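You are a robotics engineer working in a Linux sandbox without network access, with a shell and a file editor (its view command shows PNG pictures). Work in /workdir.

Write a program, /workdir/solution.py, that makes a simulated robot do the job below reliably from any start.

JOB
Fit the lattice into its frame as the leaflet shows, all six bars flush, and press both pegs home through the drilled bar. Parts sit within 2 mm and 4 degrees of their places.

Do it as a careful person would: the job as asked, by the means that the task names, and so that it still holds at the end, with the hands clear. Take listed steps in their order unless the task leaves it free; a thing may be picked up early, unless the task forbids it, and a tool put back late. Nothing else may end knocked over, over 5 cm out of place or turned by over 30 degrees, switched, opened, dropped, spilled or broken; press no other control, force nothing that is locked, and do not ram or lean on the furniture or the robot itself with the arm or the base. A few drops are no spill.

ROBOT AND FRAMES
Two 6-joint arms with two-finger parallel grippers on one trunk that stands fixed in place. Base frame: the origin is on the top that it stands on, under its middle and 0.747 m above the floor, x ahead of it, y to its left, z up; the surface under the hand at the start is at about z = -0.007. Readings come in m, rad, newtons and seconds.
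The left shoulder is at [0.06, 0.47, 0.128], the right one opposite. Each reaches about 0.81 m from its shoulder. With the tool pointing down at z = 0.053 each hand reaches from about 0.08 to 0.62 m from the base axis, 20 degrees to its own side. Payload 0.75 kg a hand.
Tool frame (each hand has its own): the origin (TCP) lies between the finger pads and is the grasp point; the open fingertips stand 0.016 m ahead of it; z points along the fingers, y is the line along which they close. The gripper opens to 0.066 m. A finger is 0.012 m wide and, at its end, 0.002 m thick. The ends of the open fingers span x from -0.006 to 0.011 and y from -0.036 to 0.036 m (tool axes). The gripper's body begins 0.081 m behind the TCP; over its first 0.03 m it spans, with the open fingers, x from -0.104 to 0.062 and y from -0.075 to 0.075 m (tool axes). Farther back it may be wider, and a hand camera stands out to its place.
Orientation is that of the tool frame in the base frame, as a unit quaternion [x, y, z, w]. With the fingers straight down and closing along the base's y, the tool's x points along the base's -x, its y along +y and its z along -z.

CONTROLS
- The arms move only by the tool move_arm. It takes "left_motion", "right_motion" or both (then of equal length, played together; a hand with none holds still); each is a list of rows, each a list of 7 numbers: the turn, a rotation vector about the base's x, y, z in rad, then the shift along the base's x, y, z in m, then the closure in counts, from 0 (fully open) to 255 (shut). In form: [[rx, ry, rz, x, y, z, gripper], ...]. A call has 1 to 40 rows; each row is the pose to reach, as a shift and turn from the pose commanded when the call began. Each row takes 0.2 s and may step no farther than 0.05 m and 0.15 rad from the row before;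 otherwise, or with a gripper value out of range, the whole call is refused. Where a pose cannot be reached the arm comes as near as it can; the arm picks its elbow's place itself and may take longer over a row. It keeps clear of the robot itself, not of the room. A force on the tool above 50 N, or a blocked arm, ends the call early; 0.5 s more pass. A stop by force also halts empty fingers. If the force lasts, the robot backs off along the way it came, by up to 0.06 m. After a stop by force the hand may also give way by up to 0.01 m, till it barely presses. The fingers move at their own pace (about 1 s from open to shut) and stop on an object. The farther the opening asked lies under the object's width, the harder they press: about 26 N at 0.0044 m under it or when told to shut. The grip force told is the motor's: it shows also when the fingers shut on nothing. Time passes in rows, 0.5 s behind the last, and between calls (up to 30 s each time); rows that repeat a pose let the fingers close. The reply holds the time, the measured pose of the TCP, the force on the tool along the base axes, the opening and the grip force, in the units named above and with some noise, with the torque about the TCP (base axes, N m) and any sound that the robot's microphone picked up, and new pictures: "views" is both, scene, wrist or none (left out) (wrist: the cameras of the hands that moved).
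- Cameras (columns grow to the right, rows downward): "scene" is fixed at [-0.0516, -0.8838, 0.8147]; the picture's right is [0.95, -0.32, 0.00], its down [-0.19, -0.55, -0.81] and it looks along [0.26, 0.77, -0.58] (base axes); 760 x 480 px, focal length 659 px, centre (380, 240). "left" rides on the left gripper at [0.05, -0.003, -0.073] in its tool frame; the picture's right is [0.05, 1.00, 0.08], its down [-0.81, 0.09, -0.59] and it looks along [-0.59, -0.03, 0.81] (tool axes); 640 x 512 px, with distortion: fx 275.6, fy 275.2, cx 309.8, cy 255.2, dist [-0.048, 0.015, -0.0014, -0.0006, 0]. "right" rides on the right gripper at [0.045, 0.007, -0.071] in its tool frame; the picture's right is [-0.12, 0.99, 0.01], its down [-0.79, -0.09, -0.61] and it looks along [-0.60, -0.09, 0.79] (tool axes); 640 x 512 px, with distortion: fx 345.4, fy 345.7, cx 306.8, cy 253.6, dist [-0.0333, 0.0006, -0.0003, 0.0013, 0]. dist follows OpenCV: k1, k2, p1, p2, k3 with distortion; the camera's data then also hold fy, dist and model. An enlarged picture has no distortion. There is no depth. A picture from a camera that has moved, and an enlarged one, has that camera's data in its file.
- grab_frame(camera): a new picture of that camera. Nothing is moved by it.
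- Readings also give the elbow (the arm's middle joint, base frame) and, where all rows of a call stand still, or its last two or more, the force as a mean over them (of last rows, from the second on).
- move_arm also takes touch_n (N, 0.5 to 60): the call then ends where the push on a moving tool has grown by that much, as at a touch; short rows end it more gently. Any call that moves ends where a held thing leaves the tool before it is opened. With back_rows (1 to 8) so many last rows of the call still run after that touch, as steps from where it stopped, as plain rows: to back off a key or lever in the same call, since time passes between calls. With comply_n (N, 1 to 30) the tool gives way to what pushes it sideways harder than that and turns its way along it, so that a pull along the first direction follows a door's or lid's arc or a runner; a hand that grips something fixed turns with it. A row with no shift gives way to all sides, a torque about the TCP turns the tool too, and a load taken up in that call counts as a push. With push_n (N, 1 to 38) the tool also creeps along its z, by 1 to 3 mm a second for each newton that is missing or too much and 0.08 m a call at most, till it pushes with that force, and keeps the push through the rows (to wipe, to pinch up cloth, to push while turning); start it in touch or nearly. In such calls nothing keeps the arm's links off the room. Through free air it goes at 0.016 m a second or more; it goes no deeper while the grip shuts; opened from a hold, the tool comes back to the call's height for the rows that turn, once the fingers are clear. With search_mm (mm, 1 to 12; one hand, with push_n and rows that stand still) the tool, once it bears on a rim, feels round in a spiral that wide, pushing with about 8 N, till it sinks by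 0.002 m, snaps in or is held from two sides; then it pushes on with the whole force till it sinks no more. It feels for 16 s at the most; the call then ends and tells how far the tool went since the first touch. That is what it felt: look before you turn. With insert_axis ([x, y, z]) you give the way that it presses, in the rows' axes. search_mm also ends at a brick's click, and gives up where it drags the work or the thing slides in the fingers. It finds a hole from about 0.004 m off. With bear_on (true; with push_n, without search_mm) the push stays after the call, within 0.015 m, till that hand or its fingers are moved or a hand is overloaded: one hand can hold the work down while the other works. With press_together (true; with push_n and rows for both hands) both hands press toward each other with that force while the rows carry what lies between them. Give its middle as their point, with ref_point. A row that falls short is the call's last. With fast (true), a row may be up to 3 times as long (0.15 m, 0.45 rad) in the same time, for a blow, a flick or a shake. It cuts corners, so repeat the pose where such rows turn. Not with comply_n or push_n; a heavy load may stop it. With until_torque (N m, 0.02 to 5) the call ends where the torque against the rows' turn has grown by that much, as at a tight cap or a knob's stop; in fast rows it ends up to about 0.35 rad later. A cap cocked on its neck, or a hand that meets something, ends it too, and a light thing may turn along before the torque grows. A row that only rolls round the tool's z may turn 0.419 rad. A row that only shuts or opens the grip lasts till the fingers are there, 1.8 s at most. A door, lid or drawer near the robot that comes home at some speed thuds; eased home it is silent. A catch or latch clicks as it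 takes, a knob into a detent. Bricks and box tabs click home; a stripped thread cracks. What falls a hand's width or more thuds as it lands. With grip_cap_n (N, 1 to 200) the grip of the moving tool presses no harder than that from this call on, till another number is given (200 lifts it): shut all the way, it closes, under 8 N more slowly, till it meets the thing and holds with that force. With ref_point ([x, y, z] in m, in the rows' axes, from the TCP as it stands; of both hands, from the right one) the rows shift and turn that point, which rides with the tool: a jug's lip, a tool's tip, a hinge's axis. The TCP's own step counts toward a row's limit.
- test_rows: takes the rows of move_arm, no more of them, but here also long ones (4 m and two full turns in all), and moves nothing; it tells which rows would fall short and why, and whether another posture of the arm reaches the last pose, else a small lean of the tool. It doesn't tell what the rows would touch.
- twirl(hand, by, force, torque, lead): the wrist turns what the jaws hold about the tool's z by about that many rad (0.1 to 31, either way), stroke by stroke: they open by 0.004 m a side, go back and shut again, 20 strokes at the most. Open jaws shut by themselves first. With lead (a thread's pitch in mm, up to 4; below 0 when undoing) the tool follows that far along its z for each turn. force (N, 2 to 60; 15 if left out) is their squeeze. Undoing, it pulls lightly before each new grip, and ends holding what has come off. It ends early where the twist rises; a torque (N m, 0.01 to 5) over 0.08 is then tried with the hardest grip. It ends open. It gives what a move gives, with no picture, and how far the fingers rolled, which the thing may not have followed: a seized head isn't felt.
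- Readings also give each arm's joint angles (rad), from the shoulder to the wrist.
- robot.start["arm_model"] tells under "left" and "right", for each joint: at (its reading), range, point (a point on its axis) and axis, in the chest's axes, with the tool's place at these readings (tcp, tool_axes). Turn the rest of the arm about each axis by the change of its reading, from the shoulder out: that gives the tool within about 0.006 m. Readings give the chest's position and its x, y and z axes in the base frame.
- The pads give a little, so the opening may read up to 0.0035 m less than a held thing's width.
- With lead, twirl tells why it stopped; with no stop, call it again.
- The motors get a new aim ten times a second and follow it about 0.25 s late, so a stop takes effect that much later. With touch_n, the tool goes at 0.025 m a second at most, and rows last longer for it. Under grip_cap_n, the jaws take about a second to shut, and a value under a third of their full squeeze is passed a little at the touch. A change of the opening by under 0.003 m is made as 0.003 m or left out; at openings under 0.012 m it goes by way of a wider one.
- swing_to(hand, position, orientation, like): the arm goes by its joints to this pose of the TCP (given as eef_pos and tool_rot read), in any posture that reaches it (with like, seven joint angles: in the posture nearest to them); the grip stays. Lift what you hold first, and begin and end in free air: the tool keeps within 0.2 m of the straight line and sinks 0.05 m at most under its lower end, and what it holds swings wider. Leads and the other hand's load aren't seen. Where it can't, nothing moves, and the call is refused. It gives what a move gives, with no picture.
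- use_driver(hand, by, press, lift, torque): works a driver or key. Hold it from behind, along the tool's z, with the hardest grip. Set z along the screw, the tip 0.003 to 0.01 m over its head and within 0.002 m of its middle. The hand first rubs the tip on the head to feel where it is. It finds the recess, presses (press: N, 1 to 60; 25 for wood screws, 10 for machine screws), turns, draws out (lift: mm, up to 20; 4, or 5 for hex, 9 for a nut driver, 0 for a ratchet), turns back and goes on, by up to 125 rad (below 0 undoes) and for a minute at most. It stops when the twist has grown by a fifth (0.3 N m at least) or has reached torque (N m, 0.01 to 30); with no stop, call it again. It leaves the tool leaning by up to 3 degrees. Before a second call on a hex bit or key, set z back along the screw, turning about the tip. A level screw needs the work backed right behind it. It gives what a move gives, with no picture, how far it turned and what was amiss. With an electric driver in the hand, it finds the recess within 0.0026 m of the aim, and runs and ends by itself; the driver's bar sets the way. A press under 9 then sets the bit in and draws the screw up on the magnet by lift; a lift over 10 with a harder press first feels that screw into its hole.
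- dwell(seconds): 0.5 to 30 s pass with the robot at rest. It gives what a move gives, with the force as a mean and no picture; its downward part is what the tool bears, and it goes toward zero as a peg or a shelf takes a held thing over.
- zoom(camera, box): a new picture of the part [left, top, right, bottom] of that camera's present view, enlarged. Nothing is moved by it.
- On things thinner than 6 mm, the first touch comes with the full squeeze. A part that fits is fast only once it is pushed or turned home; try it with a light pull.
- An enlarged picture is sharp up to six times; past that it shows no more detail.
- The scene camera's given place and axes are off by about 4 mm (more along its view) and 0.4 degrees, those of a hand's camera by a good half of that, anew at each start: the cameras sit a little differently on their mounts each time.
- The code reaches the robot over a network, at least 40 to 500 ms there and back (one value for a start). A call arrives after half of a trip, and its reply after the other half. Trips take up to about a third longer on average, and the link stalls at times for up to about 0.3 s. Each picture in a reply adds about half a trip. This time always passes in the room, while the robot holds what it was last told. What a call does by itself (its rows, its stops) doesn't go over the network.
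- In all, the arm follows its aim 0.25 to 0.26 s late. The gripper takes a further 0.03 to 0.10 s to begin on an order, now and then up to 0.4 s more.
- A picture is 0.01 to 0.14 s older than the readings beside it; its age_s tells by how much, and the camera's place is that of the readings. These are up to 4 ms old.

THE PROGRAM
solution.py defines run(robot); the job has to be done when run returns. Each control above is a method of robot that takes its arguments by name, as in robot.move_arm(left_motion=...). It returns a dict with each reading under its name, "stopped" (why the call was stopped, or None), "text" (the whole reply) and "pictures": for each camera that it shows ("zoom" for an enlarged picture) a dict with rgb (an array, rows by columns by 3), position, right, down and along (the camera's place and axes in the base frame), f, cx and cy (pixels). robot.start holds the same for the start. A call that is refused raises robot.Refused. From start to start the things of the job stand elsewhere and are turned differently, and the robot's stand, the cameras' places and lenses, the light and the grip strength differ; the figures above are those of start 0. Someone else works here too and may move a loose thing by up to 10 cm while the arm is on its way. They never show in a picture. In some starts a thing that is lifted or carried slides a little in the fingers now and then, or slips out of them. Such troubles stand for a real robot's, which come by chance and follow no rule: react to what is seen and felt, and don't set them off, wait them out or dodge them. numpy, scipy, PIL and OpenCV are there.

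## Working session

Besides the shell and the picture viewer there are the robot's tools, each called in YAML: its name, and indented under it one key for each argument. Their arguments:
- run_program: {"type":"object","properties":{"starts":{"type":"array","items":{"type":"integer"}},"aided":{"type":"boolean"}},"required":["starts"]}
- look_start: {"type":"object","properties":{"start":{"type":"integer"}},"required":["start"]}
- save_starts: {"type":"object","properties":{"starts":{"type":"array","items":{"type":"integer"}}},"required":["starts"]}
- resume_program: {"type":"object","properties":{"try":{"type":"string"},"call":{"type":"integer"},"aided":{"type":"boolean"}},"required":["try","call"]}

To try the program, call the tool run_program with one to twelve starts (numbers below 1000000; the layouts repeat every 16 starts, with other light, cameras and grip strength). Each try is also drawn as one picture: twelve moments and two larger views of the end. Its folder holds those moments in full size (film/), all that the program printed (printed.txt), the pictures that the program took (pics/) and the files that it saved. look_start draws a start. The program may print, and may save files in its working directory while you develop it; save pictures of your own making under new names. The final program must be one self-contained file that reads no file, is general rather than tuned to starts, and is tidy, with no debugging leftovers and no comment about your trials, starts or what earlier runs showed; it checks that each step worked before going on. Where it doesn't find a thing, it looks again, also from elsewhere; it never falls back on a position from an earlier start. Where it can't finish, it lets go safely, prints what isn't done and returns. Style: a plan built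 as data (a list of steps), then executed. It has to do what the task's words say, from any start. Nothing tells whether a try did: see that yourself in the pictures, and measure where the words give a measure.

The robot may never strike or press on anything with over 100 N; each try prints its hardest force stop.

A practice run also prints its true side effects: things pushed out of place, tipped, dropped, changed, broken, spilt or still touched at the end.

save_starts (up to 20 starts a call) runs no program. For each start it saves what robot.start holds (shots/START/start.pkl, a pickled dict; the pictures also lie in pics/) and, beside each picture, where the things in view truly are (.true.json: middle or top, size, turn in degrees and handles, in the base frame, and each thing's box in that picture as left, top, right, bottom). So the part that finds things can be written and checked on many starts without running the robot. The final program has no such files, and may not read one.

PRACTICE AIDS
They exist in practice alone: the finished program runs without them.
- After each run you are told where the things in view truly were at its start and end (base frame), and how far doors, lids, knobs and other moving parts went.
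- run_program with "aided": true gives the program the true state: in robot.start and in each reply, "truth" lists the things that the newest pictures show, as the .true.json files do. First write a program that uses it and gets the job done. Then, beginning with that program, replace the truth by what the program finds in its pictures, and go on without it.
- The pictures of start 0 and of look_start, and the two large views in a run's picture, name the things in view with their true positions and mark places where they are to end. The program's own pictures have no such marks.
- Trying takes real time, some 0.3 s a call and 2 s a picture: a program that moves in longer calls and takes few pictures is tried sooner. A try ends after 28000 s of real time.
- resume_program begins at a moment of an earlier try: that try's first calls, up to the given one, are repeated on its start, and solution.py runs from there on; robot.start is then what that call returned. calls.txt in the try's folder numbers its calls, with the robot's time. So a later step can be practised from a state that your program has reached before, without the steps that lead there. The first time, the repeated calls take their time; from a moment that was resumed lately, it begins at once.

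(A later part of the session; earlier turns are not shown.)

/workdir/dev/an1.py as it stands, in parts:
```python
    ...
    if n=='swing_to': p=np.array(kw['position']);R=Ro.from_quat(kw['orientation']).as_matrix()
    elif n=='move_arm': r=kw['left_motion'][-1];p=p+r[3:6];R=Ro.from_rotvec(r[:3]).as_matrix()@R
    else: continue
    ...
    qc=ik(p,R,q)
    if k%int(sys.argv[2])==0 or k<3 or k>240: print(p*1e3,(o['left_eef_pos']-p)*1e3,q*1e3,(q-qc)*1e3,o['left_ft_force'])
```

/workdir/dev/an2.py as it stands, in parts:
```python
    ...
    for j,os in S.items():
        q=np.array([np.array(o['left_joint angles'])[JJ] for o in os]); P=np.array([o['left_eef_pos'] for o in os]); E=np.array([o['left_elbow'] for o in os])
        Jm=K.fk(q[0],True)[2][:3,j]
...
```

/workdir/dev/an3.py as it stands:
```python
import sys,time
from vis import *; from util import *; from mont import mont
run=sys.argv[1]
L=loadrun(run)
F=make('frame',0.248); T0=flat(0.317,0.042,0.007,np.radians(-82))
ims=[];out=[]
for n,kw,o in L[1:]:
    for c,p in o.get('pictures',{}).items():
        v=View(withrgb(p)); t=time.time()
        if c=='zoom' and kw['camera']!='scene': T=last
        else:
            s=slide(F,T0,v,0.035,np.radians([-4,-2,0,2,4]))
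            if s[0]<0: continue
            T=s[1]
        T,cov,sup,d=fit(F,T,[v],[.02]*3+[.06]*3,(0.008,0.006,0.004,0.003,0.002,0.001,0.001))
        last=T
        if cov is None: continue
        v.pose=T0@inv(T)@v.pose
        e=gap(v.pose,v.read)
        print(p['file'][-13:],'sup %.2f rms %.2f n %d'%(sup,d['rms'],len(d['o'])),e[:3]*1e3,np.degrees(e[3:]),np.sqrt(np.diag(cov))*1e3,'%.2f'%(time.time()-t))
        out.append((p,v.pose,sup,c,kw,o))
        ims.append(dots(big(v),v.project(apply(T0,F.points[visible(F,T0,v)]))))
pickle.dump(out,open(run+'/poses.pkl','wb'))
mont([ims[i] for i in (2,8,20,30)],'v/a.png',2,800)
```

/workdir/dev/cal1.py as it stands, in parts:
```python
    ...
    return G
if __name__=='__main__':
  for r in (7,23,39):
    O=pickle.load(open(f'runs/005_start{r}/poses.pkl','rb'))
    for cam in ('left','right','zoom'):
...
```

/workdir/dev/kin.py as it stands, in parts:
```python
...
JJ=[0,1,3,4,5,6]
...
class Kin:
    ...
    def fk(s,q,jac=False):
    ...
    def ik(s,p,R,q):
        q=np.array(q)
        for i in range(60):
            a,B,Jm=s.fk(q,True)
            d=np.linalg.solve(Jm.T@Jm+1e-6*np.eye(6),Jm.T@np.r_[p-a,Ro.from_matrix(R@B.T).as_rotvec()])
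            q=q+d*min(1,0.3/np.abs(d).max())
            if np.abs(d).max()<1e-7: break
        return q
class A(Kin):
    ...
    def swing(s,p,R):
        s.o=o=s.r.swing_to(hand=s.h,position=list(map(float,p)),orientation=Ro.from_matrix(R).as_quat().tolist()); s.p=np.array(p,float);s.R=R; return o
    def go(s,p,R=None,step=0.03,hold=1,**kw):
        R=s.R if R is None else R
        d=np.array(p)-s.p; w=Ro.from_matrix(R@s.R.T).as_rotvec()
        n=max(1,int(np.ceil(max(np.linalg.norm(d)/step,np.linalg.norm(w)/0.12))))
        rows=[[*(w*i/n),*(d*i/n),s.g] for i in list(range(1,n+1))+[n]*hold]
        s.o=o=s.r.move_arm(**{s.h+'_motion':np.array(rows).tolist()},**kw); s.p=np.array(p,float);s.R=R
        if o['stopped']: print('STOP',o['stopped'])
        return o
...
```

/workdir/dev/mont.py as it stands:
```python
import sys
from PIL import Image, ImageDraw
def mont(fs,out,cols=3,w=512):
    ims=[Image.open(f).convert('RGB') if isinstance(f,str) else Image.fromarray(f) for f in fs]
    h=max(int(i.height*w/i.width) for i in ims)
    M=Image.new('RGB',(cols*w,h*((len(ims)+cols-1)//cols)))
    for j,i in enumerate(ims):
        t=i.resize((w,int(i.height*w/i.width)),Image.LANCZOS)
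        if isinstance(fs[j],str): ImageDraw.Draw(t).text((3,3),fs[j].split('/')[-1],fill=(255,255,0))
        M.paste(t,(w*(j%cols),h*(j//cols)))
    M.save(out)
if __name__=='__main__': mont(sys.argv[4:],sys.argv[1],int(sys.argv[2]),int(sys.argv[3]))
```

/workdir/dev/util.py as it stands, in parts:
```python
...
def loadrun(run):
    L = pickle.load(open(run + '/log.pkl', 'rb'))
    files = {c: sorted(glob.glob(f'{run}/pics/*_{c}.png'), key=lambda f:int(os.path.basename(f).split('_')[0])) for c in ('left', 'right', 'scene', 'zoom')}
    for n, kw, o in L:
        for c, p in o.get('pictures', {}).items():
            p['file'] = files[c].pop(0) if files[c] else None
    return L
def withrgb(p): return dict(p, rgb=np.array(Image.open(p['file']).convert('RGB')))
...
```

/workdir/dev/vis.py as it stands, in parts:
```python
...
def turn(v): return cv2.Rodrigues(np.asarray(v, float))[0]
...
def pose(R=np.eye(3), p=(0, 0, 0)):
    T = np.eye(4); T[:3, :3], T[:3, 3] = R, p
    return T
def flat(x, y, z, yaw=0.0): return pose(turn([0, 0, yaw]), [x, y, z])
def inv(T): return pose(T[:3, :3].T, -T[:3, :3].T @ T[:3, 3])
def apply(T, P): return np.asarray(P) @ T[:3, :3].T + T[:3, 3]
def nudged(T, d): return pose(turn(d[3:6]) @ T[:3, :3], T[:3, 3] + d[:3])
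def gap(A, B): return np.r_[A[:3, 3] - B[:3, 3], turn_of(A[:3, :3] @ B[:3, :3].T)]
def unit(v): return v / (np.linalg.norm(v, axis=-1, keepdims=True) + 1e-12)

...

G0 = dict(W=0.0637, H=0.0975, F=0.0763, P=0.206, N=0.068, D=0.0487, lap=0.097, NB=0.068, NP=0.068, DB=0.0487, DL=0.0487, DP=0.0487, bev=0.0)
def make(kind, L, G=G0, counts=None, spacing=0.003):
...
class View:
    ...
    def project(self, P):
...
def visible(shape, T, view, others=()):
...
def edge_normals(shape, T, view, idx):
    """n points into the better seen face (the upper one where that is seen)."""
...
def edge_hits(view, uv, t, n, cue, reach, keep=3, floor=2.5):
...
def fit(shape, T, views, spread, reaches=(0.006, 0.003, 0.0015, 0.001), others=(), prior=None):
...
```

```bash
cd /workdir; cat > dev/an4.py <<'EOF'
from vis import *; from util import *
T0=flat(0.317,0.042,0.007,np.radians(-82)); F=make('frame',0.248,dict(G0,P=0.209,N=0.066))
O=pickle.load(open(f'runs/005_start23/poses.pkl','rb'))
acc={}
for p,P,sup,c,kw,o in O:
    if sup<0.7 or c=='zoom': continue
    v=View(withrgb(p)); v.pose=P
    idx=visible(F,T0,v); idx=idx[F.points[idx,2]>F.half[2]-1e-5]
    Pw,uv,t,n,cue=edge_normals(F,T0,v,idx)
    off,w=edge_hits(v,uv,t,n,cue,5)
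    for i,k in enumerate(idx):
        nn=F.face1[k]+F.face2[k]-[0,0,1]; a=np.abs(nn).argmax()
        e=np.eye(3)[a]; px=(v.project(apply(T0,F.points[k]+1e-4*e))-uv[i])@n[i]/1e-4
        if w[i,0]>6: acc.setdefault((int(a),round(F.points[k,a]*1e3,1),int(np.sign(F.points[k,1-a]))),[]).append((F.points[k,a]+off[i,0]/px)*1e3)
for a in (0,1):
  for s in (-1,1): print(a,s,' '.join('%.2f(%.2f)'%(np.median(acc[k]),np.median(np.abs(acc[k]-np.median(acc[k])))) for k in sorted(acc) if k[0]==a and k[2]==s))
EOF
python3 dev/an4.py
```

```text
0 -1 -123.96(0.08) -105.12(0.10) -64.90(0.16) -49.10(0.21) -8.13(0.14) 8.01(0.15) 48.96(0.32) 64.71(0.33) 105.15(0.07) 123.96(0.06)
0 1 -123.97(0.09) -105.10(0.12) -64.81(0.14) -48.80(0.21) -8.02(0.19) 8.09(0.14) 48.87(0.13) 64.84(0.11) 105.12(0.09) 123.97(0.07)
1 -1 -123.97(0.05) -105.12(0.07) -64.80(0.08) -48.75(0.07) -8.00(0.15) 8.11(0.14) 48.88(0.23) 64.83(0.12) 105.09(0.09) 123.94(0.07)
1 1 -123.93(0.05) -105.15(0.06) -64.69(0.21) -48.90(0.14) -7.98(0.13) 8.12(0.12) 48.85(0.14) 64.84(0.08) 105.11(0.06) 123.96(0.07)
```

```bash
cd /workdir; sed -i 's/P=0.206, N=0.068/P=0.229, N=0.065/; s/NB=0.068, NP=0.068/NB=0.065, NP=0.065/' dev/vis.py; for r in 7 23 39; do python3 dev/an3.py runs/005_start$r >/dev/null; done; python3 dev/cal1.py; cat > dev/cal2.py <<'EOF'
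from cal1 import *
from mont import mont
bars=[('pale',0.295,-0.219,-176),('brown',0.32,-0.118,5),('drilled',0.346,-0.176,-3),('brown',0.297,0.219,-177),('pale',0.301,0.257,6)]
ims=[]
for r in (7,23,39):
    O=pickle.load(open(f'runs/005_start{r}/poses.pkl','rb'))
    V=[]
    for p,P,sup,c,kw,o in O:
        if c!='zoom': lastP=P if sup>0.8 else None
        elif kw['camera']=='scene':
            if p['f']>2200: continue
            lastP=P
        if lastP is not None:
            v=View(withrgb(p)); v.pose=lastP; V.append(v)
    for kind,x,y,yaw in bars:
        T=flat(x,y,0.007,np.radians(yaw)); S=make(kind,0.248)
        vs=[v for v in V if len(visible(S,T,v))>120]
        T,cov,sup,d=fit(S,T,vs,[.002,.002,.0005,.002,.002,.02],(0.003,0.002,0.001))
        print(r,kind,len(vs),T[:3,3]*1e3,sup,d['rms'])
        acc={}
        for v in vs:
            Tv=fit(S,T,[v],[.0005,.0005,.0002,.002,.002,.003],(0.001,0.001))[0]
            idx=visible(S,Tv,v)
            Pw,uv,t,n,cue=edge_normals(S,Tv,v,idx)
            off,w=edge_hits(v,uv,t,n,cue,0.003*v.focal[0]/np.linalg.norm(v.pose[:3,3]-T[:3,3]))
            for i,k in enumerate(idx):
                nn=S.face1[k]+S.face2[k]; top=S.points[k,2]>S.half[2]-1e-5
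                if nn[0]!=0 and (top or nn[2]==0): a=0
                elif top: a=1
                elif nn[0]==0 and abs(S.points[k,2])<0.003: a=2
                else: continue
                px=(v.project(apply(Tv,S.points[k]+1e-4*np.eye(3)[a]))-uv[i])@n[i]/1e-4
                if w[i,0]>5 and abs(px)>800: acc.setdefault((a,round(S.points[k,a]*1e3,1) if a<2 else abs(S.points[k,0])>0.09),[]).append((S.points[k,a]+off[i,0]/px)*1e3)
        for a in (0,1,2): print('   ',a,' '.join('%.2f(%.2f)'%(np.median(acc[k]),np.median(np.abs(acc[k]-np.median(acc[k])))) for k in sorted(acc) if k[0]==a))
EOF
python3 dev/cal2.py
```

```text
frame 16 [0.25 0.97] {'F': 18.92, 'P': 56.81, 'N': 16.07, 'D': 11.9}
frame 20 [0.28 0.95] {'F': 19.0, 'P': 56.77, 'N': 16.0, 'D': 11.95}
frame 13 [0.38 0.97] {'F': 18.82, 'P': 56.81, 'N': 16.15, 'D': 11.75}
frame 16 [0.22 0.97] {'F': 18.82, 'P': 56.82, 'N': 16.12, 'D': 11.91}
frame 20 [0.24 0.96] {'F': 18.87, 'P': 56.8, 'N': 16.1, 'D': 11.92}
frame 12 [0.37 0.94] {'F': 18.76, 'P': 56.85, 'N': 16.22, 'D': 11.75}
frame 16 [0.25 0.95] {'F': 18.96, 'P': 56.78, 'N': 16.03, 'D': 11.96}
frame 19 [0.23 0.95] {'F': 18.89, 'P': 56.8, 'N': 16.08, 'D': 11.98}
frame 13 [0.33 0.95] {'F': 18.77, 'P': 56.83, 'N': 16.23, 'D': 11.69}
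7 pale 24 [ 294.38 -219.54    6.89] 0.8074309978768578 0.4989730265983197
    0 -123.81(0.25) -101.32(1.15) -64.90(0.27) -48.76(0.29) -8.05(0.30) 8.05(0.15) 48.81(0.14) 64.90(0.21) 102.56(0.00) 123.86(0.14)
    1 -7.94(0.12) 7.93(0.08)
    2 0.32(0.20) 0.33(0.29)
7 brown 35 [ 320.16 -118.24    6.89] 0.8307414607053596 0.5413794413721138
    0 -123.77(0.16) -100.71(1.02) -64.93(0.28) -48.73(0.21) -8.14(0.21) 8.02(0.20) 48.70(0.18) 64.93(0.29) 101.91(1.70) 123.67(0.23)
    1 -7.62(0.19) 7.80(0.09)
    2 0.48(0.10) 0.44(0.14)
7 drilled 25 [ 345.49 -176.31    6.91] 0.8403861955628595 0.41499352708568193
    0 -123.81(0.16) -99.63(0.33) -64.86(0.14) -48.86(0.15) -8.08(0.18) 7.94(0.15) 48.67(0.21) 64.80(0.22) 123.63(0.23)
    1 -7.76(0.14) 7.89(0.08)
    2 0.15(0.11) 0.39(0.10)
7 brown 26 [297.69 218.87   6.58] 0.8812898653437279 0.4383558705922756
    0 -123.75(0.24) -100.54(1.69) -64.80(0.19) -48.80(0.16) -8.00(0.22) 8.11(0.15) 48.82(0.19) 64.88(0.14) 100.14(0.64) 123.96(0.10)
    1 -7.56(0.11) 7.85(0.05)
    2 0.21(0.10) 0.20(0.20)
7 pale 23 [302.   257.01   6.75] 0.787815524767508 0.3842699219807038
    0 -124.02(0.13) -101.24(0.77) -64.80(0.17) -48.76(0.17) -8.06(0.19) 8.05(0.17) 48.94(0.38) 64.84(0.21) 123.82(0.04)
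    1 -7.97(0.08) 7.74(0.10)
    2 0.28(0.18) 0.17(0.16)
23 pale 22 [ 294.4  -219.54    6.89] 0.8267045454545454 0.5518539372394757
    0 -123.96(0.29) -99.24(1.58) -64.94(0.17) -48.90(0.17) -8.08(0.11) 8.06(0.10) 48.80(0.16) 65.05(0.15) 123.85(0.15)
    1 -7.83(0.07) 7.85(0.07)
    2 0.41(0.16) 0.31(0.16)
23 brown 31 [ 320.19 -118.32    6.89] 0.8184219214262133 0.5017485301032384
    0 -123.83(0.16) -99.80(1.19) -64.91(0.22) -48.81(0.17) -8.13(0.11) 8.03(0.13) 48.70(0.13) 64.83(0.19) 98.29(0.00) 123.68(0.16)
    1 -7.58(0.20) 7.79(0.07)
    2 0.51(0.07) 0.49(0.09)
23 drilled 24 [ 345.51 -176.31    6.98] 0.7739035087719298 0.426856992891297
    0 -123.88(0.16) -101.50(0.33) -64.96(0.08) -48.89(0.17) -8.15(0.10) 8.00(0.34) 48.71(0.14) 64.77(0.43) 101.24(0.00) 123.86(0.00)
    1 -7.78(0.17) 7.89(0.10)
    2 0.26(0.18) 0.40(0.10)
23 brown 27 [297.64 218.77   6.7 ] 0.9027633851468049 0.4498193262820429
    0 -123.81(0.11) -101.45(0.64) -64.86(0.19) -48.72(0.24) -7.97(0.23) 8.09(0.14) 48.76(0.16) 64.87(0.13) 100.40(0.82) 123.91(0.09)
    1 -7.54(0.11) 7.83(0.06)
    2 0.31(0.10) 0.40(0.22)
23 pale 24 [302.01 256.96   6.74] 0.8244345569150908 0.37329392926225713
    0 -124.07(0.11) -99.27(0.92) -64.83(0.11) -48.80(0.14) -8.04(0.11) 8.08(0.21) 48.86(0.24) 64.88(0.21) 100.98(0.00) 123.84(0.19)
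    1 -7.91(0.08) 7.67(0.10)
    2 0.29(0.20) 0.23(0.21)
39 pale 23 [ 294.39 -219.62    6.84] 0.7971745711402624 0.3955505304606026
    0 -124.03(0.19) -101.28(0.24) -64.82(0.28) -48.93(0.31) -8.01(0.22) 7.98(0.22) 48.83(0.27) 64.89(0.19) 123.91(0.10)
    1 -7.82(0.06) 7.83(0.07)
    2 0.25(0.20) 0.09(0.32)
39 brown 36 [ 320.18 -118.24    6.78] 0.8004126547455296 0.4808599787587961
    0 -123.88(0.17) -99.64(1.65) -64.80(0.32) -48.79(0.13) -8.03(0.32) 7.92(0.37) 48.80(0.21) 64.99(0.31) 102.41(1.75) 123.75(0.13)
    1 -7.68(0.15) 7.73(0.09)
    2 0.53(0.10) 0.65(0.09)
39 drilled 29 [ 345.52 -176.5     6.77] 0.8514945138100644 0.4187503070460793
    0 -123.94(0.13) -100.07(0.93) -64.97(0.19) -49.20(0.35) -8.02(0.16) 7.91(0.24) 48.89(0.23) 64.87(0.34) 123.82(0.27)
    1 -7.70(0.15) 7.86(0.11)
    2 0.07(0.11) 0.37(0.15)
39 brown 27 [297.67 218.86   6.6 ] 0.9003361344537815 0.3929770012013624
    0 -123.88(0.13) -100.62(0.94) -64.96(0.20) -48.71(0.15) -8.13(0.17) 8.09(0.14) 48.76(0.16) 64.94(0.19) 101.27(1.28) 123.95(0.12)
    1 -7.58(0.07) 7.83(0.05)
    2 0.25(0.10) 0.42(0.07)
39 pale 25 [301.98 257.01   6.71] 0.8389623955431755 0.3651119660088259
    0 -124.09(0.13) -100.37(0.55) -64.82(0.11) -48.75(0.18) -8.02(0.14) 8.10(0.17) 48.87(0.28) 64.87(0.15) 97.82(0.18) 123.89(0.08)
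    1 -7.91(0.07) 7.68(0.06)
    2 0.16(0.24) 0.12(0.18)
```

```bash
cd /workdir; sed -i 's/lap=0.097/lap=0.082/' dev/vis.py; python3 dev/cal2.py | grep -E '^ +0' | awk '{print $2,$3,$(NF-1),$NF}'; cat > dev/cal3.py <<'EOF'
from vis import *; from util import *; from kin import *
from scipy.optimize import least_squares
for r in (7,23,39):
    O=pickle.load(open(f'runs/005_start{r}/poses.pkl','rb')); st=loadrun(f'runs/005_start{r}')[0][2]
    for h in ('left','right'):
        K=Kin(st,h); D=[]
        for p,P,sup,c,kw,o in O:
            if c==h and sup>0.9:
                rd=pose(Rotation.from_matrix(np.column_stack([p['right'],p['down'],p['along']])).as_matrix(),p['position'])
                E=pose(Rotation.from_quat(o[h+'_tool_rot']).as_matrix(),o[h+'_eef_pos'])
                D.append((rd,P,E,np.array(o[h+'_joint angles'])[JJ]))
        D=D[:16]
        M=[inv(E)@rd for rd,P,E,q in D]; M0=nudged(M[0],np.mean([gap(m,M[0]) for m in M],0))
        print(r,h,'mount scatter',np.std([gap(m,M0) for m in M],0)*1e3)
        Q=[]
        for rd,P,E,q in D:
            E2=rd@inv(M0); Q.append(K.ik(E2[:3,3],E2[:3,:3],q))
        print('  q-ik',np.mean([a-d[3] for a,d in zip(Q,D)],0)*1e3,np.std([a-d[3] for a,d in zip(Q,D)],0)*1e3)
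        def res(x,raw=False):
            e=[]
            for (rd,P,E,q),q2 in zip(D,Q):
                p,R,J=K.fk(q2,True); tau=-J[2]
                p,R=K.fk(q2+x[:6]+x[16:22]*tau)
                e.append(gap(flat(*x[12:16])@pose(R,p)@nudged(M0,x[6:12]),P))
            e=np.array(e)
            if raw: return e
            return np.r_[(e/[.0004,.0004,.0004,.001,.001,.001]).ravel(),x[:6]/0.04,x[6:9]/0.002,x[9:12]/0.004,x[12:15]/0.002,x[15]/0.01,x[16:]/0.05]
        s=least_squares(res,np.zeros(22)); x=s.x
        print('  off',x[:6]*1e3,'cam',x[6:12]*1e3,'base',x[12:16]*1e3,'sag',x[16:]*1e3,'\n  rms',res(x,True).std(0)*1e3)
        if r==7:
            for e,q in zip(res(x,True),Q):
                p,R,J=K.fk(q,True); c=R@M0[:3,3]; J=J.copy(); J[:3]+=np.cross(J[3:].T,c).T
                print('    ',q,np.linalg.solve(J,e)*1e3)
EOF
python3 dev/cal3.py
```

```text
-123.81(0.25) -104.99(0.75) 104.96(0.07) 123.86(0.14)
-123.78(0.15) -104.99(0.16) 104.94(0.23) 123.66(0.22)
-123.80(0.17) -105.02(0.09) 104.69(0.14) 123.61(0.22)
-123.75(0.24) -104.95(0.25) 105.06(0.16) 123.95(0.11)
-124.03(0.11) -105.11(0.14) 105.04(0.00) 123.78(0.04)
-123.96(0.28) -102.62(1.07) 105.03(0.16) 123.83(0.16)
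-123.83(0.16) -105.03(0.13) 105.00(0.19) 123.71(0.16)
-123.87(0.16) -105.16(0.19) 104.78(0.05) 123.85(0.00)
-123.81(0.12) -104.93(0.16) 104.93(0.12) 123.88(0.09)
-124.09(0.10) -105.00(0.10) 105.08(0.06) 123.81(0.21)
-124.04(0.19) -105.06(0.08) 104.92(0.06) 123.90(0.10)
-123.87(0.16) -105.09(0.12) 105.01(0.14) 123.74(0.14)
-123.94(0.13) -105.13(0.13) 64.86(0.32) 123.81(0.27)
-123.87(0.14) -105.12(0.19) 104.96(0.18) 123.92(0.13)
-124.11(0.13) -104.94(0.18) 104.63(0.00) 123.87(0.10)
7 left mount scatter [0.15 0.13 0.17 1.29 1.1  0.81]
  q-ik [-0.07 -0.26  0.49  0.83 -0.37 -0.09] [0.77 0.96 0.96 0.78 1.27 0.7 ]
  off [  6.01  -5.15   9.88 -23.81   0.24  -0.45] cam [-3.22 -0.64  6.64 -1.62  0.39  0.15] base [ 0.54 -0.34 -0.02 -7.2 ] sag [  0.     1.5  -21.51  18.89  21.72  -0.01] 
  rms [0.22 0.12 0.22 0.68 0.61 0.31]
     [0.97 0.61 0.88 0.24 1.77 1.3 ] [ 0.06 -1.07  1.51 -0.27 -1.51 -0.04]
     [0.72 0.35 1.36 0.54 1.52 0.84] [ 0.5  -0.81  0.93  0.19 -1.31  0.23]
     [0.79 0.36 1.25 0.43 1.62 0.78] [-0.06  1.71 -4.14 -1.71  2.53  0.27]
     [ 1.19  0.2   1.5  -0.05  1.35  1.04] [ 0.91 -0.35  2.43 -0.26 -0.97  1.18]
     [1.08 0.29 1.37 0.05 1.48 0.72] [ 0.05  0.76  0.05 -0.29 -0.36  0.1 ]
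     [0.78 0.18 1.6  0.38 1.36 0.18] [ 0.12  0.18 -0.34  0.01  0.41  0.35]
     [0.83 0.02 1.74 0.28 1.27 0.07] [-1.28  0.36 -0.27  1.15  0.83 -1.46]
     [0.92 0.04 1.62 0.14 1.4  0.03] [-0.72 -0.12  0.7   1.14 -0.61 -1.07]
     [ 1.03  0.64  0.73 -0.02  2.03 -0.05] [-0.02  1.4  -1.7  -0.08  1.07 -0.49]
     [ 0.71  0.18  1.5   0.28  1.51 -0.54] [-0.62  0.1  -0.51  1.09  0.53 -0.65]
     [ 0.77  0.4   1.18  0.21  1.71 -0.61] [ 0.11  0.07 -0.8  -0.2   0.61  0.46]
     [ 1.03  0.37  1.13 -0.11  1.75 -0.57] [ 0.66 -0.36  0.43  0.13  0.33  0.87]
     [ 0.77  0.1   1.73  0.21  1.17 -1.05] [-0.36 -0.28  0.7   0.1  -1.19 -0.33]
     [ 0.74  0.03  1.74  0.19  1.18 -1.23] [-0.24 -1.36  0.95  0.55 -0.35 -0.18]
     [ 0.9   0.44  1.02 -0.03  1.74 -1.18] [ 0.35  0.61 -0.89 -0.84  0.25 -0.  ]
     [ 0.91  0.26  1.35 -0.05  1.44 -1.33] [ 0.18  0.42 -1.34 -0.55  1.19  0.45]
7 right mount scatter [0.13 0.1  0.13 1.29 0.75 0.63]
  q-ik [-0.03  0.37 -0.9  -0.06  1.3   0.4 ] [0.66 1.27 3.06 1.02 1.71 0.99]
  off [-14.1   17.55 -44.95  55.61 -19.31 -46.46] cam [ 0.78  0.16  1.48 -0.04  2.15 -0.49] base [ -0.92  -1.68   2.47 -13.94] sag [  -0.    -20.08  138.89  -32.96 -104.16   -0.25] 
  rms [0.29 0.47 1.18 3.41 2.4  0.67]
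     [1.18 0.25 1.42 0.08 1.14 1.51] [ 1.05  0.82  1.75 -1.5  -4.07  1.1 ]
     [1.02 0.84 0.32 0.32 1.95 1.33] [ -0.84 -15.14  42.85   0.59 -13.57  -5.21]
     [ 1.28  0.62  0.79 -0.05  1.68  1.31] [-0.38  0.34 -5.5  -0.2   0.34  0.2 ]
     [0.85 0.38 1.35 0.53 1.34 0.66] [-0.31  0.13  1.32  0.64 -0.98 -0.64]
     [ 1.28  0.51  0.99 -0.07  1.58  0.96] [ -0.13   2.71 -10.51  -0.11   4.31  -0.54]
     [0.89 0.43 1.26 0.45 1.41 0.37] [ 0.37 -1.17  2.2   0.83 -1.88 -0.53]
     [1.02 0.12 1.63 0.26 1.14 0.29] [-0.22  1.65 -0.28  0.62 -0.83 -0.26]
     [1.11 0.83 0.41 0.11 2.   0.32] [ -0.05   5.67 -11.49   0.22   8.65   0.96]
     [1.04 0.66 0.75 0.19 1.82 0.1 ] [-0.76 -2.43 -0.03  1.61 -0.11  0.03]
     [ 0.82  0.04  1.81  0.47  1.09 -0.51] [-0.15  1.49  0.87 -0.74 -0.43  0.65]
     [ 0.89  0.78  0.53  0.35  2.   -0.27] [ -0.74 -12.63  19.    -0.81 -10.67  -4.44]
     [ 0.84  0.4   1.37  0.41  1.37 -0.75] [-0.15 -1.68  2.95  0.51 -1.55 -2.02]
     [ 1.21  0.36  1.2  -0.11  1.55 -0.48] [-0.84  2.78 -8.05  0.85  3.87 -2.03]
     [ 0.89  0.27  1.54  0.3   1.2  -1.05] [ 0.29 -0.44  2.33  0.02 -1.38 -0.95]
     [ 1.12  0.3   1.37 -0.03  1.34 -0.91] [-0.15  1.02 -2.6   0.07  1.06 -1.81]
     [ 0.8   0.27  1.55  0.4   1.2  -1.55] [ 0.76 -0.59  3.06 -1.83 -1.49 -0.4 ]
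23 left mount scatter [0.2  0.2  0.16 1.11 1.21 0.81]
  q-ik [ 0.44 -0.33  0.51 -0.78 -0.17  0.23] [0.56 0.81 0.87 0.74 1.26 0.61]
  off [  5.93 -10.82  10.02 -20.75   1.34   5.9 ] cam [-0.03  0.43  0.91  6.08  1.03 -0.14] base [  0.9    0.41  -0.97 -10.24] sag [ -0.     6.31 -18.38  21.62  22.44  -0.15] 
  rms [0.2  0.2  0.25 0.69 0.6  0.49]
23 right mount scatter [0.15 0.11 0.13 1.19 0.82 0.8 ]
  q-ik [ 0.08 -0.14  0.35  0.18 -0.8  -0.11] [0.59 0.85 1.26 1.16 0.76 0.76]
  off [-15.21  11.54 -26.18  56.7  -18.66 -42.01] cam [ 1.11 -2.5  -0.13 -2.88 -0.93  0.07] base [ -0.9   -1.09   3.03 -12.99] sag [  0.   -10.22  91.56 -19.71 -78.61  -0.3 ] 
  rms [0.39 0.46 0.96 1.91 1.45 0.67]
39 left mount scatter [0.18 0.22 0.18 0.78 0.67 0.87]
  q-ik [-0.22  0.01  0.06 -0.11 -0.01  0.18] [0.57 0.81 1.23 0.5  0.53 0.53]
  off [  5.87  -5.36   7.2  -22.59   1.22  -3.52] cam [ 0.81  2.67  1.3   2.08  2.67 -0.52] base [ 0.58 -0.21  0.08 -7.54] sag [ -0.     0.59 -15.37  23.85  25.66   0.03] 
  rms [0.16 0.18 0.18 0.55 0.65 0.42]
39 right mount scatter [0.16 0.16 0.15 0.83 0.77 0.87]
  q-ik [-0.06 -0.18  0.83 -0.09 -0.63 -0.14] [0.53 0.85 1.08 0.53 0.67 0.66]
  off [-14.57  23.07 -46.03  55.67 -18.4  -51.11] cam [ 0.75 -1.3  -5.17  1.13  3.04 -0.26] base [ -0.96  -1.23   2.81 -13.87] sag [  -0.    -32.36  146.8   -29.22 -128.51   -0.35] 
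  rms [0.32 0.52 1.59 4.6  3.23 0.72]
```

```bash
cd /workdir; sed -i 's/G0 = dict.*/G0 = dict(W=0.0634, H=0.0975, F=0.0761, P=0.229, N=0.0652, D=0.0484, lap=0.0768, NB=0.0652, NP=0.0652, DB=0.0499, DL=0.0499, DP=0.0480, bev=0.0)/' dev/vis.py; for r in 7 23 39; do python3 dev/an3.py runs/005_start$r >/dev/null; done; cat > dev/cal4.py <<'EOF'
from vis import *; from util import *; from kin import *
def chain(K,q):
    M=K.M;R=np.eye(3);t=np.zeros(3);out=[]
    for k,j in enumerate(JJ):
        a=unit(np.array(M['axis'][j]));p=np.array(M['point'][j])
        Rj=turn(a*(q[k]-M['at'][j]))
        out.append((R@a,R@p+t+K.c,R))
        t=t+R@(p-Rj@p);R=R@Rj
    return out
for h in ('left','right'):
    rows=[];ys=[];info=[]
    for ri,r in enumerate((7,23,39)):
        O=pickle.load(open(f'runs/005_start{r}/poses.pkl','rb')); st=loadrun(f'runs/005_start{r}')[0][2]
        if ri==0: K=Kin(st,h)
        D=[]
        for p,P,sup,c,kw,o in O:
            if c==h and sup>0.9:
                rd=pose(Rotation.from_matrix(np.column_stack([p['right'],p['down'],p['along']])).as_matrix(),p['position'])
                E=pose(Rotation.from_quat(o[h+'_tool_rot']).as_matrix(),o[h+'_eef_pos'])
                D.append((rd,P,E,np.array(o[h+'_joint angles'])[JJ]))
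        qp=D[0][3]
        for rd,P,E,q in D[:16]:
            C=chain(K,q); c=rd[:3,3]
            tw=lambda a,p: np.r_[np.cross(a,c-p),a]
            com=E[:3,3]-0.11*E[:3,2]; z=np.array([0,0,-1.])
            tau=lambda j,pt: np.cross(pt-C[j][1],z)@C[j][0]
            f={}
            f['off']=[tw(a,p)*0.04 for a,p,R in C]
            f['cam']=[np.r_[E[:3,i],0,0,0]*0.004*(k==ri) for k in range(3) for i in range(3)]+[np.r_[0,0,0,E[:3,i]]*0.004*(k==ri) for k in range(3) for i in range(3)]
            f['base']=[np.r_[e,0,0,0]*0.001 for e in np.eye(3)]+[tw(np.array([0,0,1.]),np.array([.317,.042,0]))*0.006]
            f['sag']=[tw(*C[j][:2])*tau(j,com)*0.04 for j in (1,2,3,4)]+[tw(*C[1][:2])*tau(1,C[2][1])*0.04]
            f['skew']=[tw(R[:,i],p)*0.01 for a,p,R in C for i in range(3)]
            f['len']=[np.r_[R[:,i],0,0,0]*0.002 for a,p,R in C for i in range(3)]
            f['gain']=[tw(a,p)*0.01*x for (a,p,R),x in zip(C,q)]
            f['back']=[tw(a,p)*0.005*np.sign(x) for (a,p,R),x in zip(C,q-qp)]
            f['gback']=[tw(*C[j][:2])*np.tanh(tau(j,com)/0.003)*0.01 for j in (3,4)]
            f['toolrot']=[tw(E[:3,i],E[:3,3])*0.04 for i in range(3)]
            f['worldrot']=[tw(e,E[:3,3])*0.04 for e in np.eye(3)]
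            qp=q; rows.append(f); ys.append(gap(P,rd)); info.append(q)
    w=np.tile(1/np.array([.0003]*3+[.0008]*3),len(ys)); y=np.concatenate(ys)
    for use in (['off'],['off','sag'],['off','sag','skew'],['off','sag','len'],['off','sag','gain'],['off','sag','back'],['off','sag','gback'],['off','sag','toolrot'],['off','sag','worldrot'],['off','sag','skew','len','gain']):
        names=use+['cam','base']
        A=np.vstack([np.array(sum([f[k] for k in names],[])).T for f in rows])
        x=np.linalg.solve((A*w[:,None]**2).T@A+np.eye(A.shape[1]),A.T@(w*w*y))
        e=(y-A@x).reshape(-1,6)
        print(h,use,e.std(0)*1e3,'|x|2 %.0f'%(x@x), x[:17] if len(use)<4 and use[-1] not in('skew','len') else '')
EOF
python3 dev/cal4.py
```

```text
left ['off'] [0.21 0.18 0.26 1.23 0.97 0.49] |x|2 16 [ 0.19 -0.09  0.04 -0.58  0.01  0.01 -0.83 -0.15  1.71 -0.02  0.09  0.2   0.17  0.71  0.21 -0.63  0.1 ]
left ['off', 'sag'] [0.2  0.17 0.23 1.   0.97 0.49] |x|2 22 [ 0.19 -0.23  0.36 -0.56  0.02  0.01  0.31 -0.97  1.19  1.12 -0.24 -0.82 -0.15  1.76 -0.01  0.09  0.25]
left ['off', 'sag', 'skew'] [0.18 0.16 0.14 0.9  0.84 0.36] |x|2 13 
left ['off', 'sag', 'len'] [0.18 0.16 0.19 0.98 0.96 0.49] |x|2 17 
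left ['off', 'sag', 'gain'] [0.18 0.17 0.23 0.98 0.98 0.49] |x|2 19 [ 0.23 -0.25  0.4  -0.56  0.09  0.01  0.49 -1.1  -0.09 -0.19 -0.51 -0.17  0.06 -0.02 -0.44 -0.25 -0.01]
left ['off', 'sag', 'back'] [0.21 0.17 0.23 0.97 0.96 0.45] |x|2 21 [ 0.19 -0.2   0.37 -0.56  0.01  0.01  0.26 -1.03  1.11  0.85 -0.2  -0.04  0.01  0.08 -0.02  0.02  0.01]
left ['off', 'sag', 'gback'] [0.2  0.17 0.24 0.98 0.95 0.49] |x|2 23 [ 0.19 -0.21  0.33 -0.56  0.02  0.01  0.25 -0.86  0.97  1.82 -0.19  0.02 -0.04 -0.82 -0.15  1.77 -0.01]
left ['off', 'sag', 'toolrot'] [0.2  0.17 0.23 1.   0.97 0.48] |x|2 21 [ 0.19 -0.23  0.36 -0.56  0.02  0.41  0.31 -0.97  1.19  1.11 -0.24  0.05  0.03  0.39 -0.8  -0.19  1.78]
left ['off', 'sag', 'worldrot'] [0.18 0.16 0.2  0.92 0.86 0.38] |x|2 15 [ 0.22 -0.25 -0.02 -0.68 -0.   -0.02  0.33  0.07  0.23  0.4  -0.2   0.01  0.16 -0.03 -0.83 -0.12  1.75]
left ['off', 'sag', 'skew', 'len', 'gain'] [0.17 0.14 0.15 0.89 0.84 0.36] |x|2 12 
right ['off'] [0.53 0.31 1.38 4.52 3.13 1.34] |x|2 21 [-0.48 -0.11  0.21  1.4  -0.48 -1.13  0.26 -0.01  0.28  0.31 -0.61 -0.11  0.26 -0.47 -1.41 -0.08  0.2 ]
right ['off', 'sag'] [0.28 0.39 1.17 2.99 2.42 0.97] |x|2 196 [-0.48  0.29 -2.81  1.38 -0.49 -1.12 -0.42  9.26 -1.17 -7.26  0.5   0.2   0.05  0.35  0.25 -0.54 -0.03]
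right ['off', 'sag', 'skew'] [0.34 0.27 0.84 2.89 2.25 0.86] |x|2 205 
right ['off', 'sag', 'len'] [0.35 0.24 0.77 2.9  2.31 0.91] |x|2 191 
right ['off', 'sag', 'gain'] [0.3  0.41 1.07 2.91 2.35 0.87] |x|2 177 [-0.59  0.03 -2.33  1.38 -0.36 -1.12 -0.89  7.68 -0.12 -6.14  4.99  0.4  -3.76  0.08  0.31 -0.15 -0.09]
right ['off', 'sag', 'back'] [0.31 0.35 1.1  2.85 2.49 1.1 ] |x|2 188 [-0.48  0.26 -2.69  1.39 -0.51 -1.13 -0.55  9.07 -1.05 -6.98  0.73  0.12 -0.22 -0.27  0.05 -0.22  0.18]
right ['off', 'sag', 'gback'] [0.29 0.42 1.19 2.91 2.34 0.97] |x|2 181 [-0.48  0.37 -2.91  1.38 -0.48 -1.12 -0.65  9.59 -0.96 -5.45  0.71 -0.02 -0.15  0.2   0.05  0.35  0.25]
right ['off', 'sag', 'toolrot'] [0.28 0.38 1.17 2.99 2.42 0.97] |x|2 195 [-0.48  0.28 -2.8   1.38 -0.49 -0.56 -0.41  9.25 -1.17 -7.26  0.49 -0.03  0.04 -0.56  0.23  0.07  0.37]
right ['off', 'sag', 'worldrot'] [0.23 0.24 1.13 3.08 2.31 0.64] |x|2 131 [-0.51  0.14 -2.23  1.55 -0.47 -1.07 -0.08  7.56 -0.65 -5.54  0.11 -0.06 -0.19 -0.08  0.21  0.09  0.31]
right ['off', 'sag', 'skew', 'len', 'gain'] [0.35 0.25 0.68 2.67 2.06 0.61] |x|2 109 
```

```bash
cd /workdir; cat >> dev/cal4.py <<'EOF'
names=['off','cam','base']
A=np.vstack([np.array(sum([f[k] for k in names],[])).T for f in rows]); w2=w.copy()
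for it in range(20):
    x=np.linalg.solve((A*w2[:,None]**2).T@A+np.eye(A.shape[1]),A.T@(w2*w2*y)); e=(y-A@x).reshape(-1,6)
    w2=w/np.repeat(np.sqrt(1+((e*w[:6])**2).sum(1)/6),6)
for i in list(range(16))+list(range(32,48)):
    print(i,info[i],e[i]*1e3,np.linalg.lstsq(np.array(rows[i]['off']).T/0.04*w[:6,None],e[i]*w[:6],rcond=None)[0]*1e3)
EOF
python3 dev/cal4.py | tail -32
```

```text
0 [1.18 0.25 1.42 0.09 1.14 1.51] [-0.06 -0.31 -0.77  0.97 -0.07 -0.18] [-0.21 -1.16  4.45  0.49 -4.18 -0.47]
1 [1.02 0.84 0.33 0.32 1.95 1.33] [ -0.61  -0.27   4.59  18.96 -12.64   0.02] [  0.9  -19.4   19.77  -3.92 -22.11  -7.36]
2 [ 1.28  0.62  0.79 -0.05  1.68  1.31] [-0.76 -0.35 -1.11 -0.04 -0.4   0.88] [ 1.33 -4.05 10.79 -0.39 -6.79  0.7 ]
3 [0.85 0.38 1.35 0.53 1.34 0.66] [ 0.01  0.08  0.57  3.19 -0.01 -0.47] [-0.35 -0.98  0.07  2.3  -1.2  -0.97]
4 [ 1.28  0.51  0.99 -0.07  1.58  0.96] [-0.71 -0.62 -1.66 -0.26 -0.28  0.38] [ 1.12 -3.99 12.14 -0.39 -7.92  1.25]
5 [0.89 0.43 1.26 0.45 1.41 0.37] [ 0.31  0.05  0.42  1.85  0.37 -0.31] [-0.8   0.14 -1.42  1.47  0.35 -0.57]
6 [1.02 0.12 1.63 0.27 1.14 0.29] [-0.29 -0.01 -0.49 -0.09 -0.27 -0.48] [ 0.7  -0.33  2.05 -0.39 -2.03  0.78]
7 [1.11 0.83 0.41 0.11 2.   0.32] [-0.75 -0.79  1.08  8.17 -3.16  0.43] [  0.49 -21.8   36.35  -0.37 -23.16  -2.56]
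8 [1.03 0.66 0.75 0.19 1.82 0.1 ] [-0.44  0.07 -0.11  0.54 -1.02  1.23] [ 1.05 -1.55  2.89 -0.75 -2.23 -0.74]
9 [ 0.82  0.04  1.81  0.47  1.09 -0.52] [ 0.09  0.14  0.31  0.28  0.4  -0.41] [-0.1   0.24 -1.3   0.21  0.93  0.75]
10 [ 0.89  0.78  0.53  0.35  2.   -0.27] [-0.05  0.21  0.65  0.38 -0.33  1.95] [ 0.56  2.87 -7.72  0.45  4.55  0.26]
11 [ 0.84  0.4   1.37  0.41  1.37 -0.75] [ 0.38  0.46  0.75  0.09 -0.38 -0.49] [ 0.07  1.34 -4.73 -0.47  2.57  1.81]
12 [ 1.21  0.36  1.2  -0.12  1.55 -0.48] [-0.88 -0.37 -0.79 -1.98 -2.47 -0.5 ] [ 2.28 -2.04  6.27 -3.11 -2.91  3.1 ]
13 [ 0.89  0.27  1.54  0.3   1.2  -1.05] [ 0.36  0.18  0.31 -0.74 -1.27 -1.34] [ 0.04  0.84 -2.29 -1.87  0.68  2.12]
14 [ 1.11  0.3   1.37 -0.04  1.34 -0.91] [-0.43 -0.13 -0.57 -1.92 -2.15 -1.3 ] [ 1.49 -0.31  2.77 -3.2  -1.57  3.2 ]
15 [ 0.8   0.27  1.55  0.4   1.2  -1.55] [ 0.64  0.11  0.62  0.6  -0.7  -1.82] [-0.82  0.78 -3.25 -0.43  1.05  1.63]
32 [1.18 0.25 1.42 0.08 1.14 1.52] [ 0.12 -0.43 -0.85 -0.53 -0.48 -0.16] [-0.45 -0.86  3.91 -0.46 -2.71 -0.5 ]
33 [1.02 0.85 0.32 0.32 1.95 1.33] [  0.14  -0.32   6.46  23.17 -16.95   1.54] [  0.02  -2.95 -20.37  -3.23  -4.28  -4.19]
34 [ 1.28  0.63  0.76 -0.04  1.69  1.31] [-0.33 -0.34 -1.32 -1.82 -1.18  1.13] [ 0.85 -2.47  8.61 -1.62 -4.75 -0.36]
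35 [0.85 0.39 1.32 0.53 1.35 0.67] [ 0.34 -0.03  0.5   1.84 -0.17 -0.07] [-0.82 -0.05 -1.38  1.13  0.4  -0.82]
36 [ 1.28  0.51  0.99 -0.07  1.58  0.96] [-0.12 -0.22 -1.06 -1.84 -0.8   0.36] [ 0.46 -0.49  4.32 -1.3  -2.29  0.16]
37 [0.9  0.43 1.26 0.45 1.41 0.38] [ 0.2  -0.21  0.09  1.44 -0.14 -0.22] [-0.8  -0.73  0.9   0.91 -0.96 -1.22]
38 [1.02 0.13 1.62 0.27 1.14 0.29] [ 0.05  0.12 -0.58 -0.29 -0.12 -0.25] [ 0.13  0.81  0.85 -0.2  -1.53  0.02]
39 [1.11 0.88 0.32 0.12 2.05 0.32] [-0.58  0.04  1.67  5.54 -3.65  1.05] [ 1.27 -3.86  0.04 -1.03 -2.75 -0.45]
40 [1.04 0.68 0.72 0.19 1.84 0.1 ] [-0.54 -0.31 -0.17 -0.39 -0.83  1.66] [ 0.99 -3.47  6.71 -1.18 -3.1  -1.48]
41 [ 0.83  0.05  1.79  0.47  1.1  -0.51] [-0.03  0.04  0.27  0.45  0.4  -1.01] [-0.12 -0.32 -0.47  0.33  0.33  1.06]
42 [ 0.89  0.81  0.47  0.35  2.02 -0.27] [-0.22  0.09  0.42 -0.33 -0.42  2.24] [ 0.81  1.14 -3.67 -0.38  2.89 -0.61]
43 [ 0.85  0.41  1.36  0.4   1.37 -0.74] [ 0.12  0.23  0.62 -0.37  0.17 -0.18] [ 0.14  0.61 -3.04 -0.33  2.46  1.44]
44 [ 1.21  0.36  1.2  -0.12  1.55 -0.49] [-0.81 -0.43 -0.89 -1.95 -1.57 -0.2 ] [ 1.88 -2.09  6.65 -2.25 -3.02  2.42]
45 [ 0.9   0.27  1.53  0.3   1.2  -1.05] [ 0.21 -0.09  0.36 -1.11  0.11 -0.92] [-0.33  0.37 -1.74 -0.99  2.    1.46]
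46 [ 1.12  0.31  1.35 -0.04  1.35 -0.91] [-0.36 -0.31 -1.03 -1.92 -0.88 -0.94] [ 0.86 -0.42  4.4  -1.92 -2.55  2.11]
47 [ 0.81  0.28  1.55  0.39  1.19 -1.54] [ 0.49 -0.18  0.68 -0.01  0.47 -0.67] [-1.19  0.23 -2.71 -0.03  2.82  0.58]
```

```bash
cd /workdir; cat > dev/an5.py <<'EOF'
import pickle,sys
from kin import *
import cv2
np.set_printoptions(precision=2,suppress=True,linewidth=250)
def plot(series,out,W=1500,H=200):
    im=np.full((H*len(series),W,3),255,np.uint8)
    for i,ss in enumerate(series):
        lo=min(np.min(s) for s in ss);hi=max(np.max(s) for s in ss)
        for s,c in zip(ss,[(255,0,0),(0,0,255),(0,150,0),(0,0,0)]):
            pts=np.c_[np.linspace(5,W-5,len(s)),H*i+H-5-(np.array(s)-lo)/(hi-lo+1e-9)*(H-10)].astype(np.int32)
            cv2.polylines(im,[pts],False,c,1,cv2.LINE_AA)
        cv2.putText(im,'%.1f..%.1f'%(lo,hi),(5,H*i+15),0,0.5,(0,0,0)); im[H*i]=128
    cv2.imwrite(out,im)
if __name__=='__main__':
  for run in sys.argv[1:]:
    L=pickle.load(open(run+'/log.pkl','rb'))
    K=Kin(L[0][2],'left'); Q=[];C=[];Tq=[]
    for n,kw,o in L[1:]:
        if n=='note' and kw['tag']=='views': break
        if n=='swing_to' and kw['hand']=='left': p=np.array(kw['position']);R=Ro.from_quat(kw['orientation']).as_matrix(); Q=[];C=[];Tq=[];continue
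        elif n=='move_arm' and 'left_motion' in kw and 'p' in dir(): r=kw['left_motion'][-1];p=p+r[3:6];R=Ro.from_rotvec(r[:3]).as_matrix()@R
        else: continue
        q=np.array(o['left_joint angles'])[JJ]; Q.append(q); C.append(K.ik(p,R,q)); Tq.append(K.fk(q,True)[2].T@np.r_[o['left_ft_force'],o['left_torque']])
    Q,C,Tq=map(np.array,(Q,C,Tq)); S=[]
    for j in range(6):
        k,b=np.polyfit(Q[:,j]-C[:,j],Tq[:,j],1); r=(Tq[:,j]-b)/k-(Q[:,j]-C[:,j])
        print(j,'k %.1f zero at %.1f mrad resid %.1f mrad, autocorr %.2f'%(k,-b/k*1e3,r.std()*1e3,np.corrcoef(r[1:],r[:-1])[0,1]))
        S.append([(C[:,j]-b/k-Q[0,j])*1e3,(Q[:,j]-Q[0,j])*1e3,(Q[:,j]-Tq[:,j]/k-Q[0,j])*1e3])
    plot(S,'v/a.png')
EOF
python3 dev/an5.py runs/004_start7 runs/005_start23 runs/005_start7
```

```text
0 k 39.9 zero at -1.0 mrad resid 6.4 mrad, autocorr 0.02
1 k -21.2 zero at 36.8 mrad resid 38.5 mrad, autocorr 0.86
2 k 263.5 zero at 8.0 mrad resid 4.1 mrad, autocorr 0.67
3 k -8.7 zero at 3.3 mrad resid 19.5 mrad, autocorr 0.62
4 k -141.2 zero at 1.6 mrad resid 10.2 mrad, autocorr 0.89
5 k 13.5 zero at -1.4 mrad resid 3.2 mrad, autocorr 0.39
0 k 28.6 zero at -4.0 mrad resid 9.0 mrad, autocorr 0.19
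1 k -23.1 zero at 6.3 mrad resid 30.5 mrad, autocorr 0.77
2 k 129.7 zero at 11.5 mrad resid 12.2 mrad, autocorr 0.85
3 k 13.4 zero at 0.2 mrad resid 9.1 mrad, autocorr 0.41
4 k 151.1 zero at -6.3 mrad resid 5.2 mrad, autocorr 0.89
5 k 5.1 zero at -5.5 mrad resid 12.9 mrad, autocorr 0.81
0 k 49.1 zero at -4.2 mrad resid 5.4 mrad, autocorr 0.25
1 k -2.1 zero at -17.8 mrad resid 328.5 mrad, autocorr 0.74
2 k 107.6 zero at 10.8 mrad resid 12.9 mrad, autocorr 0.78
3 k 7.5 zero at 5.3 mrad resid 15.9 mrad, autocorr 0.34
4 k 160.4 zero at -5.7 mrad resid 4.0 mrad, autocorr 0.87
5 k 7.2 zero at -5.7 mrad resid 9.2 mrad, autocorr 0.73
```

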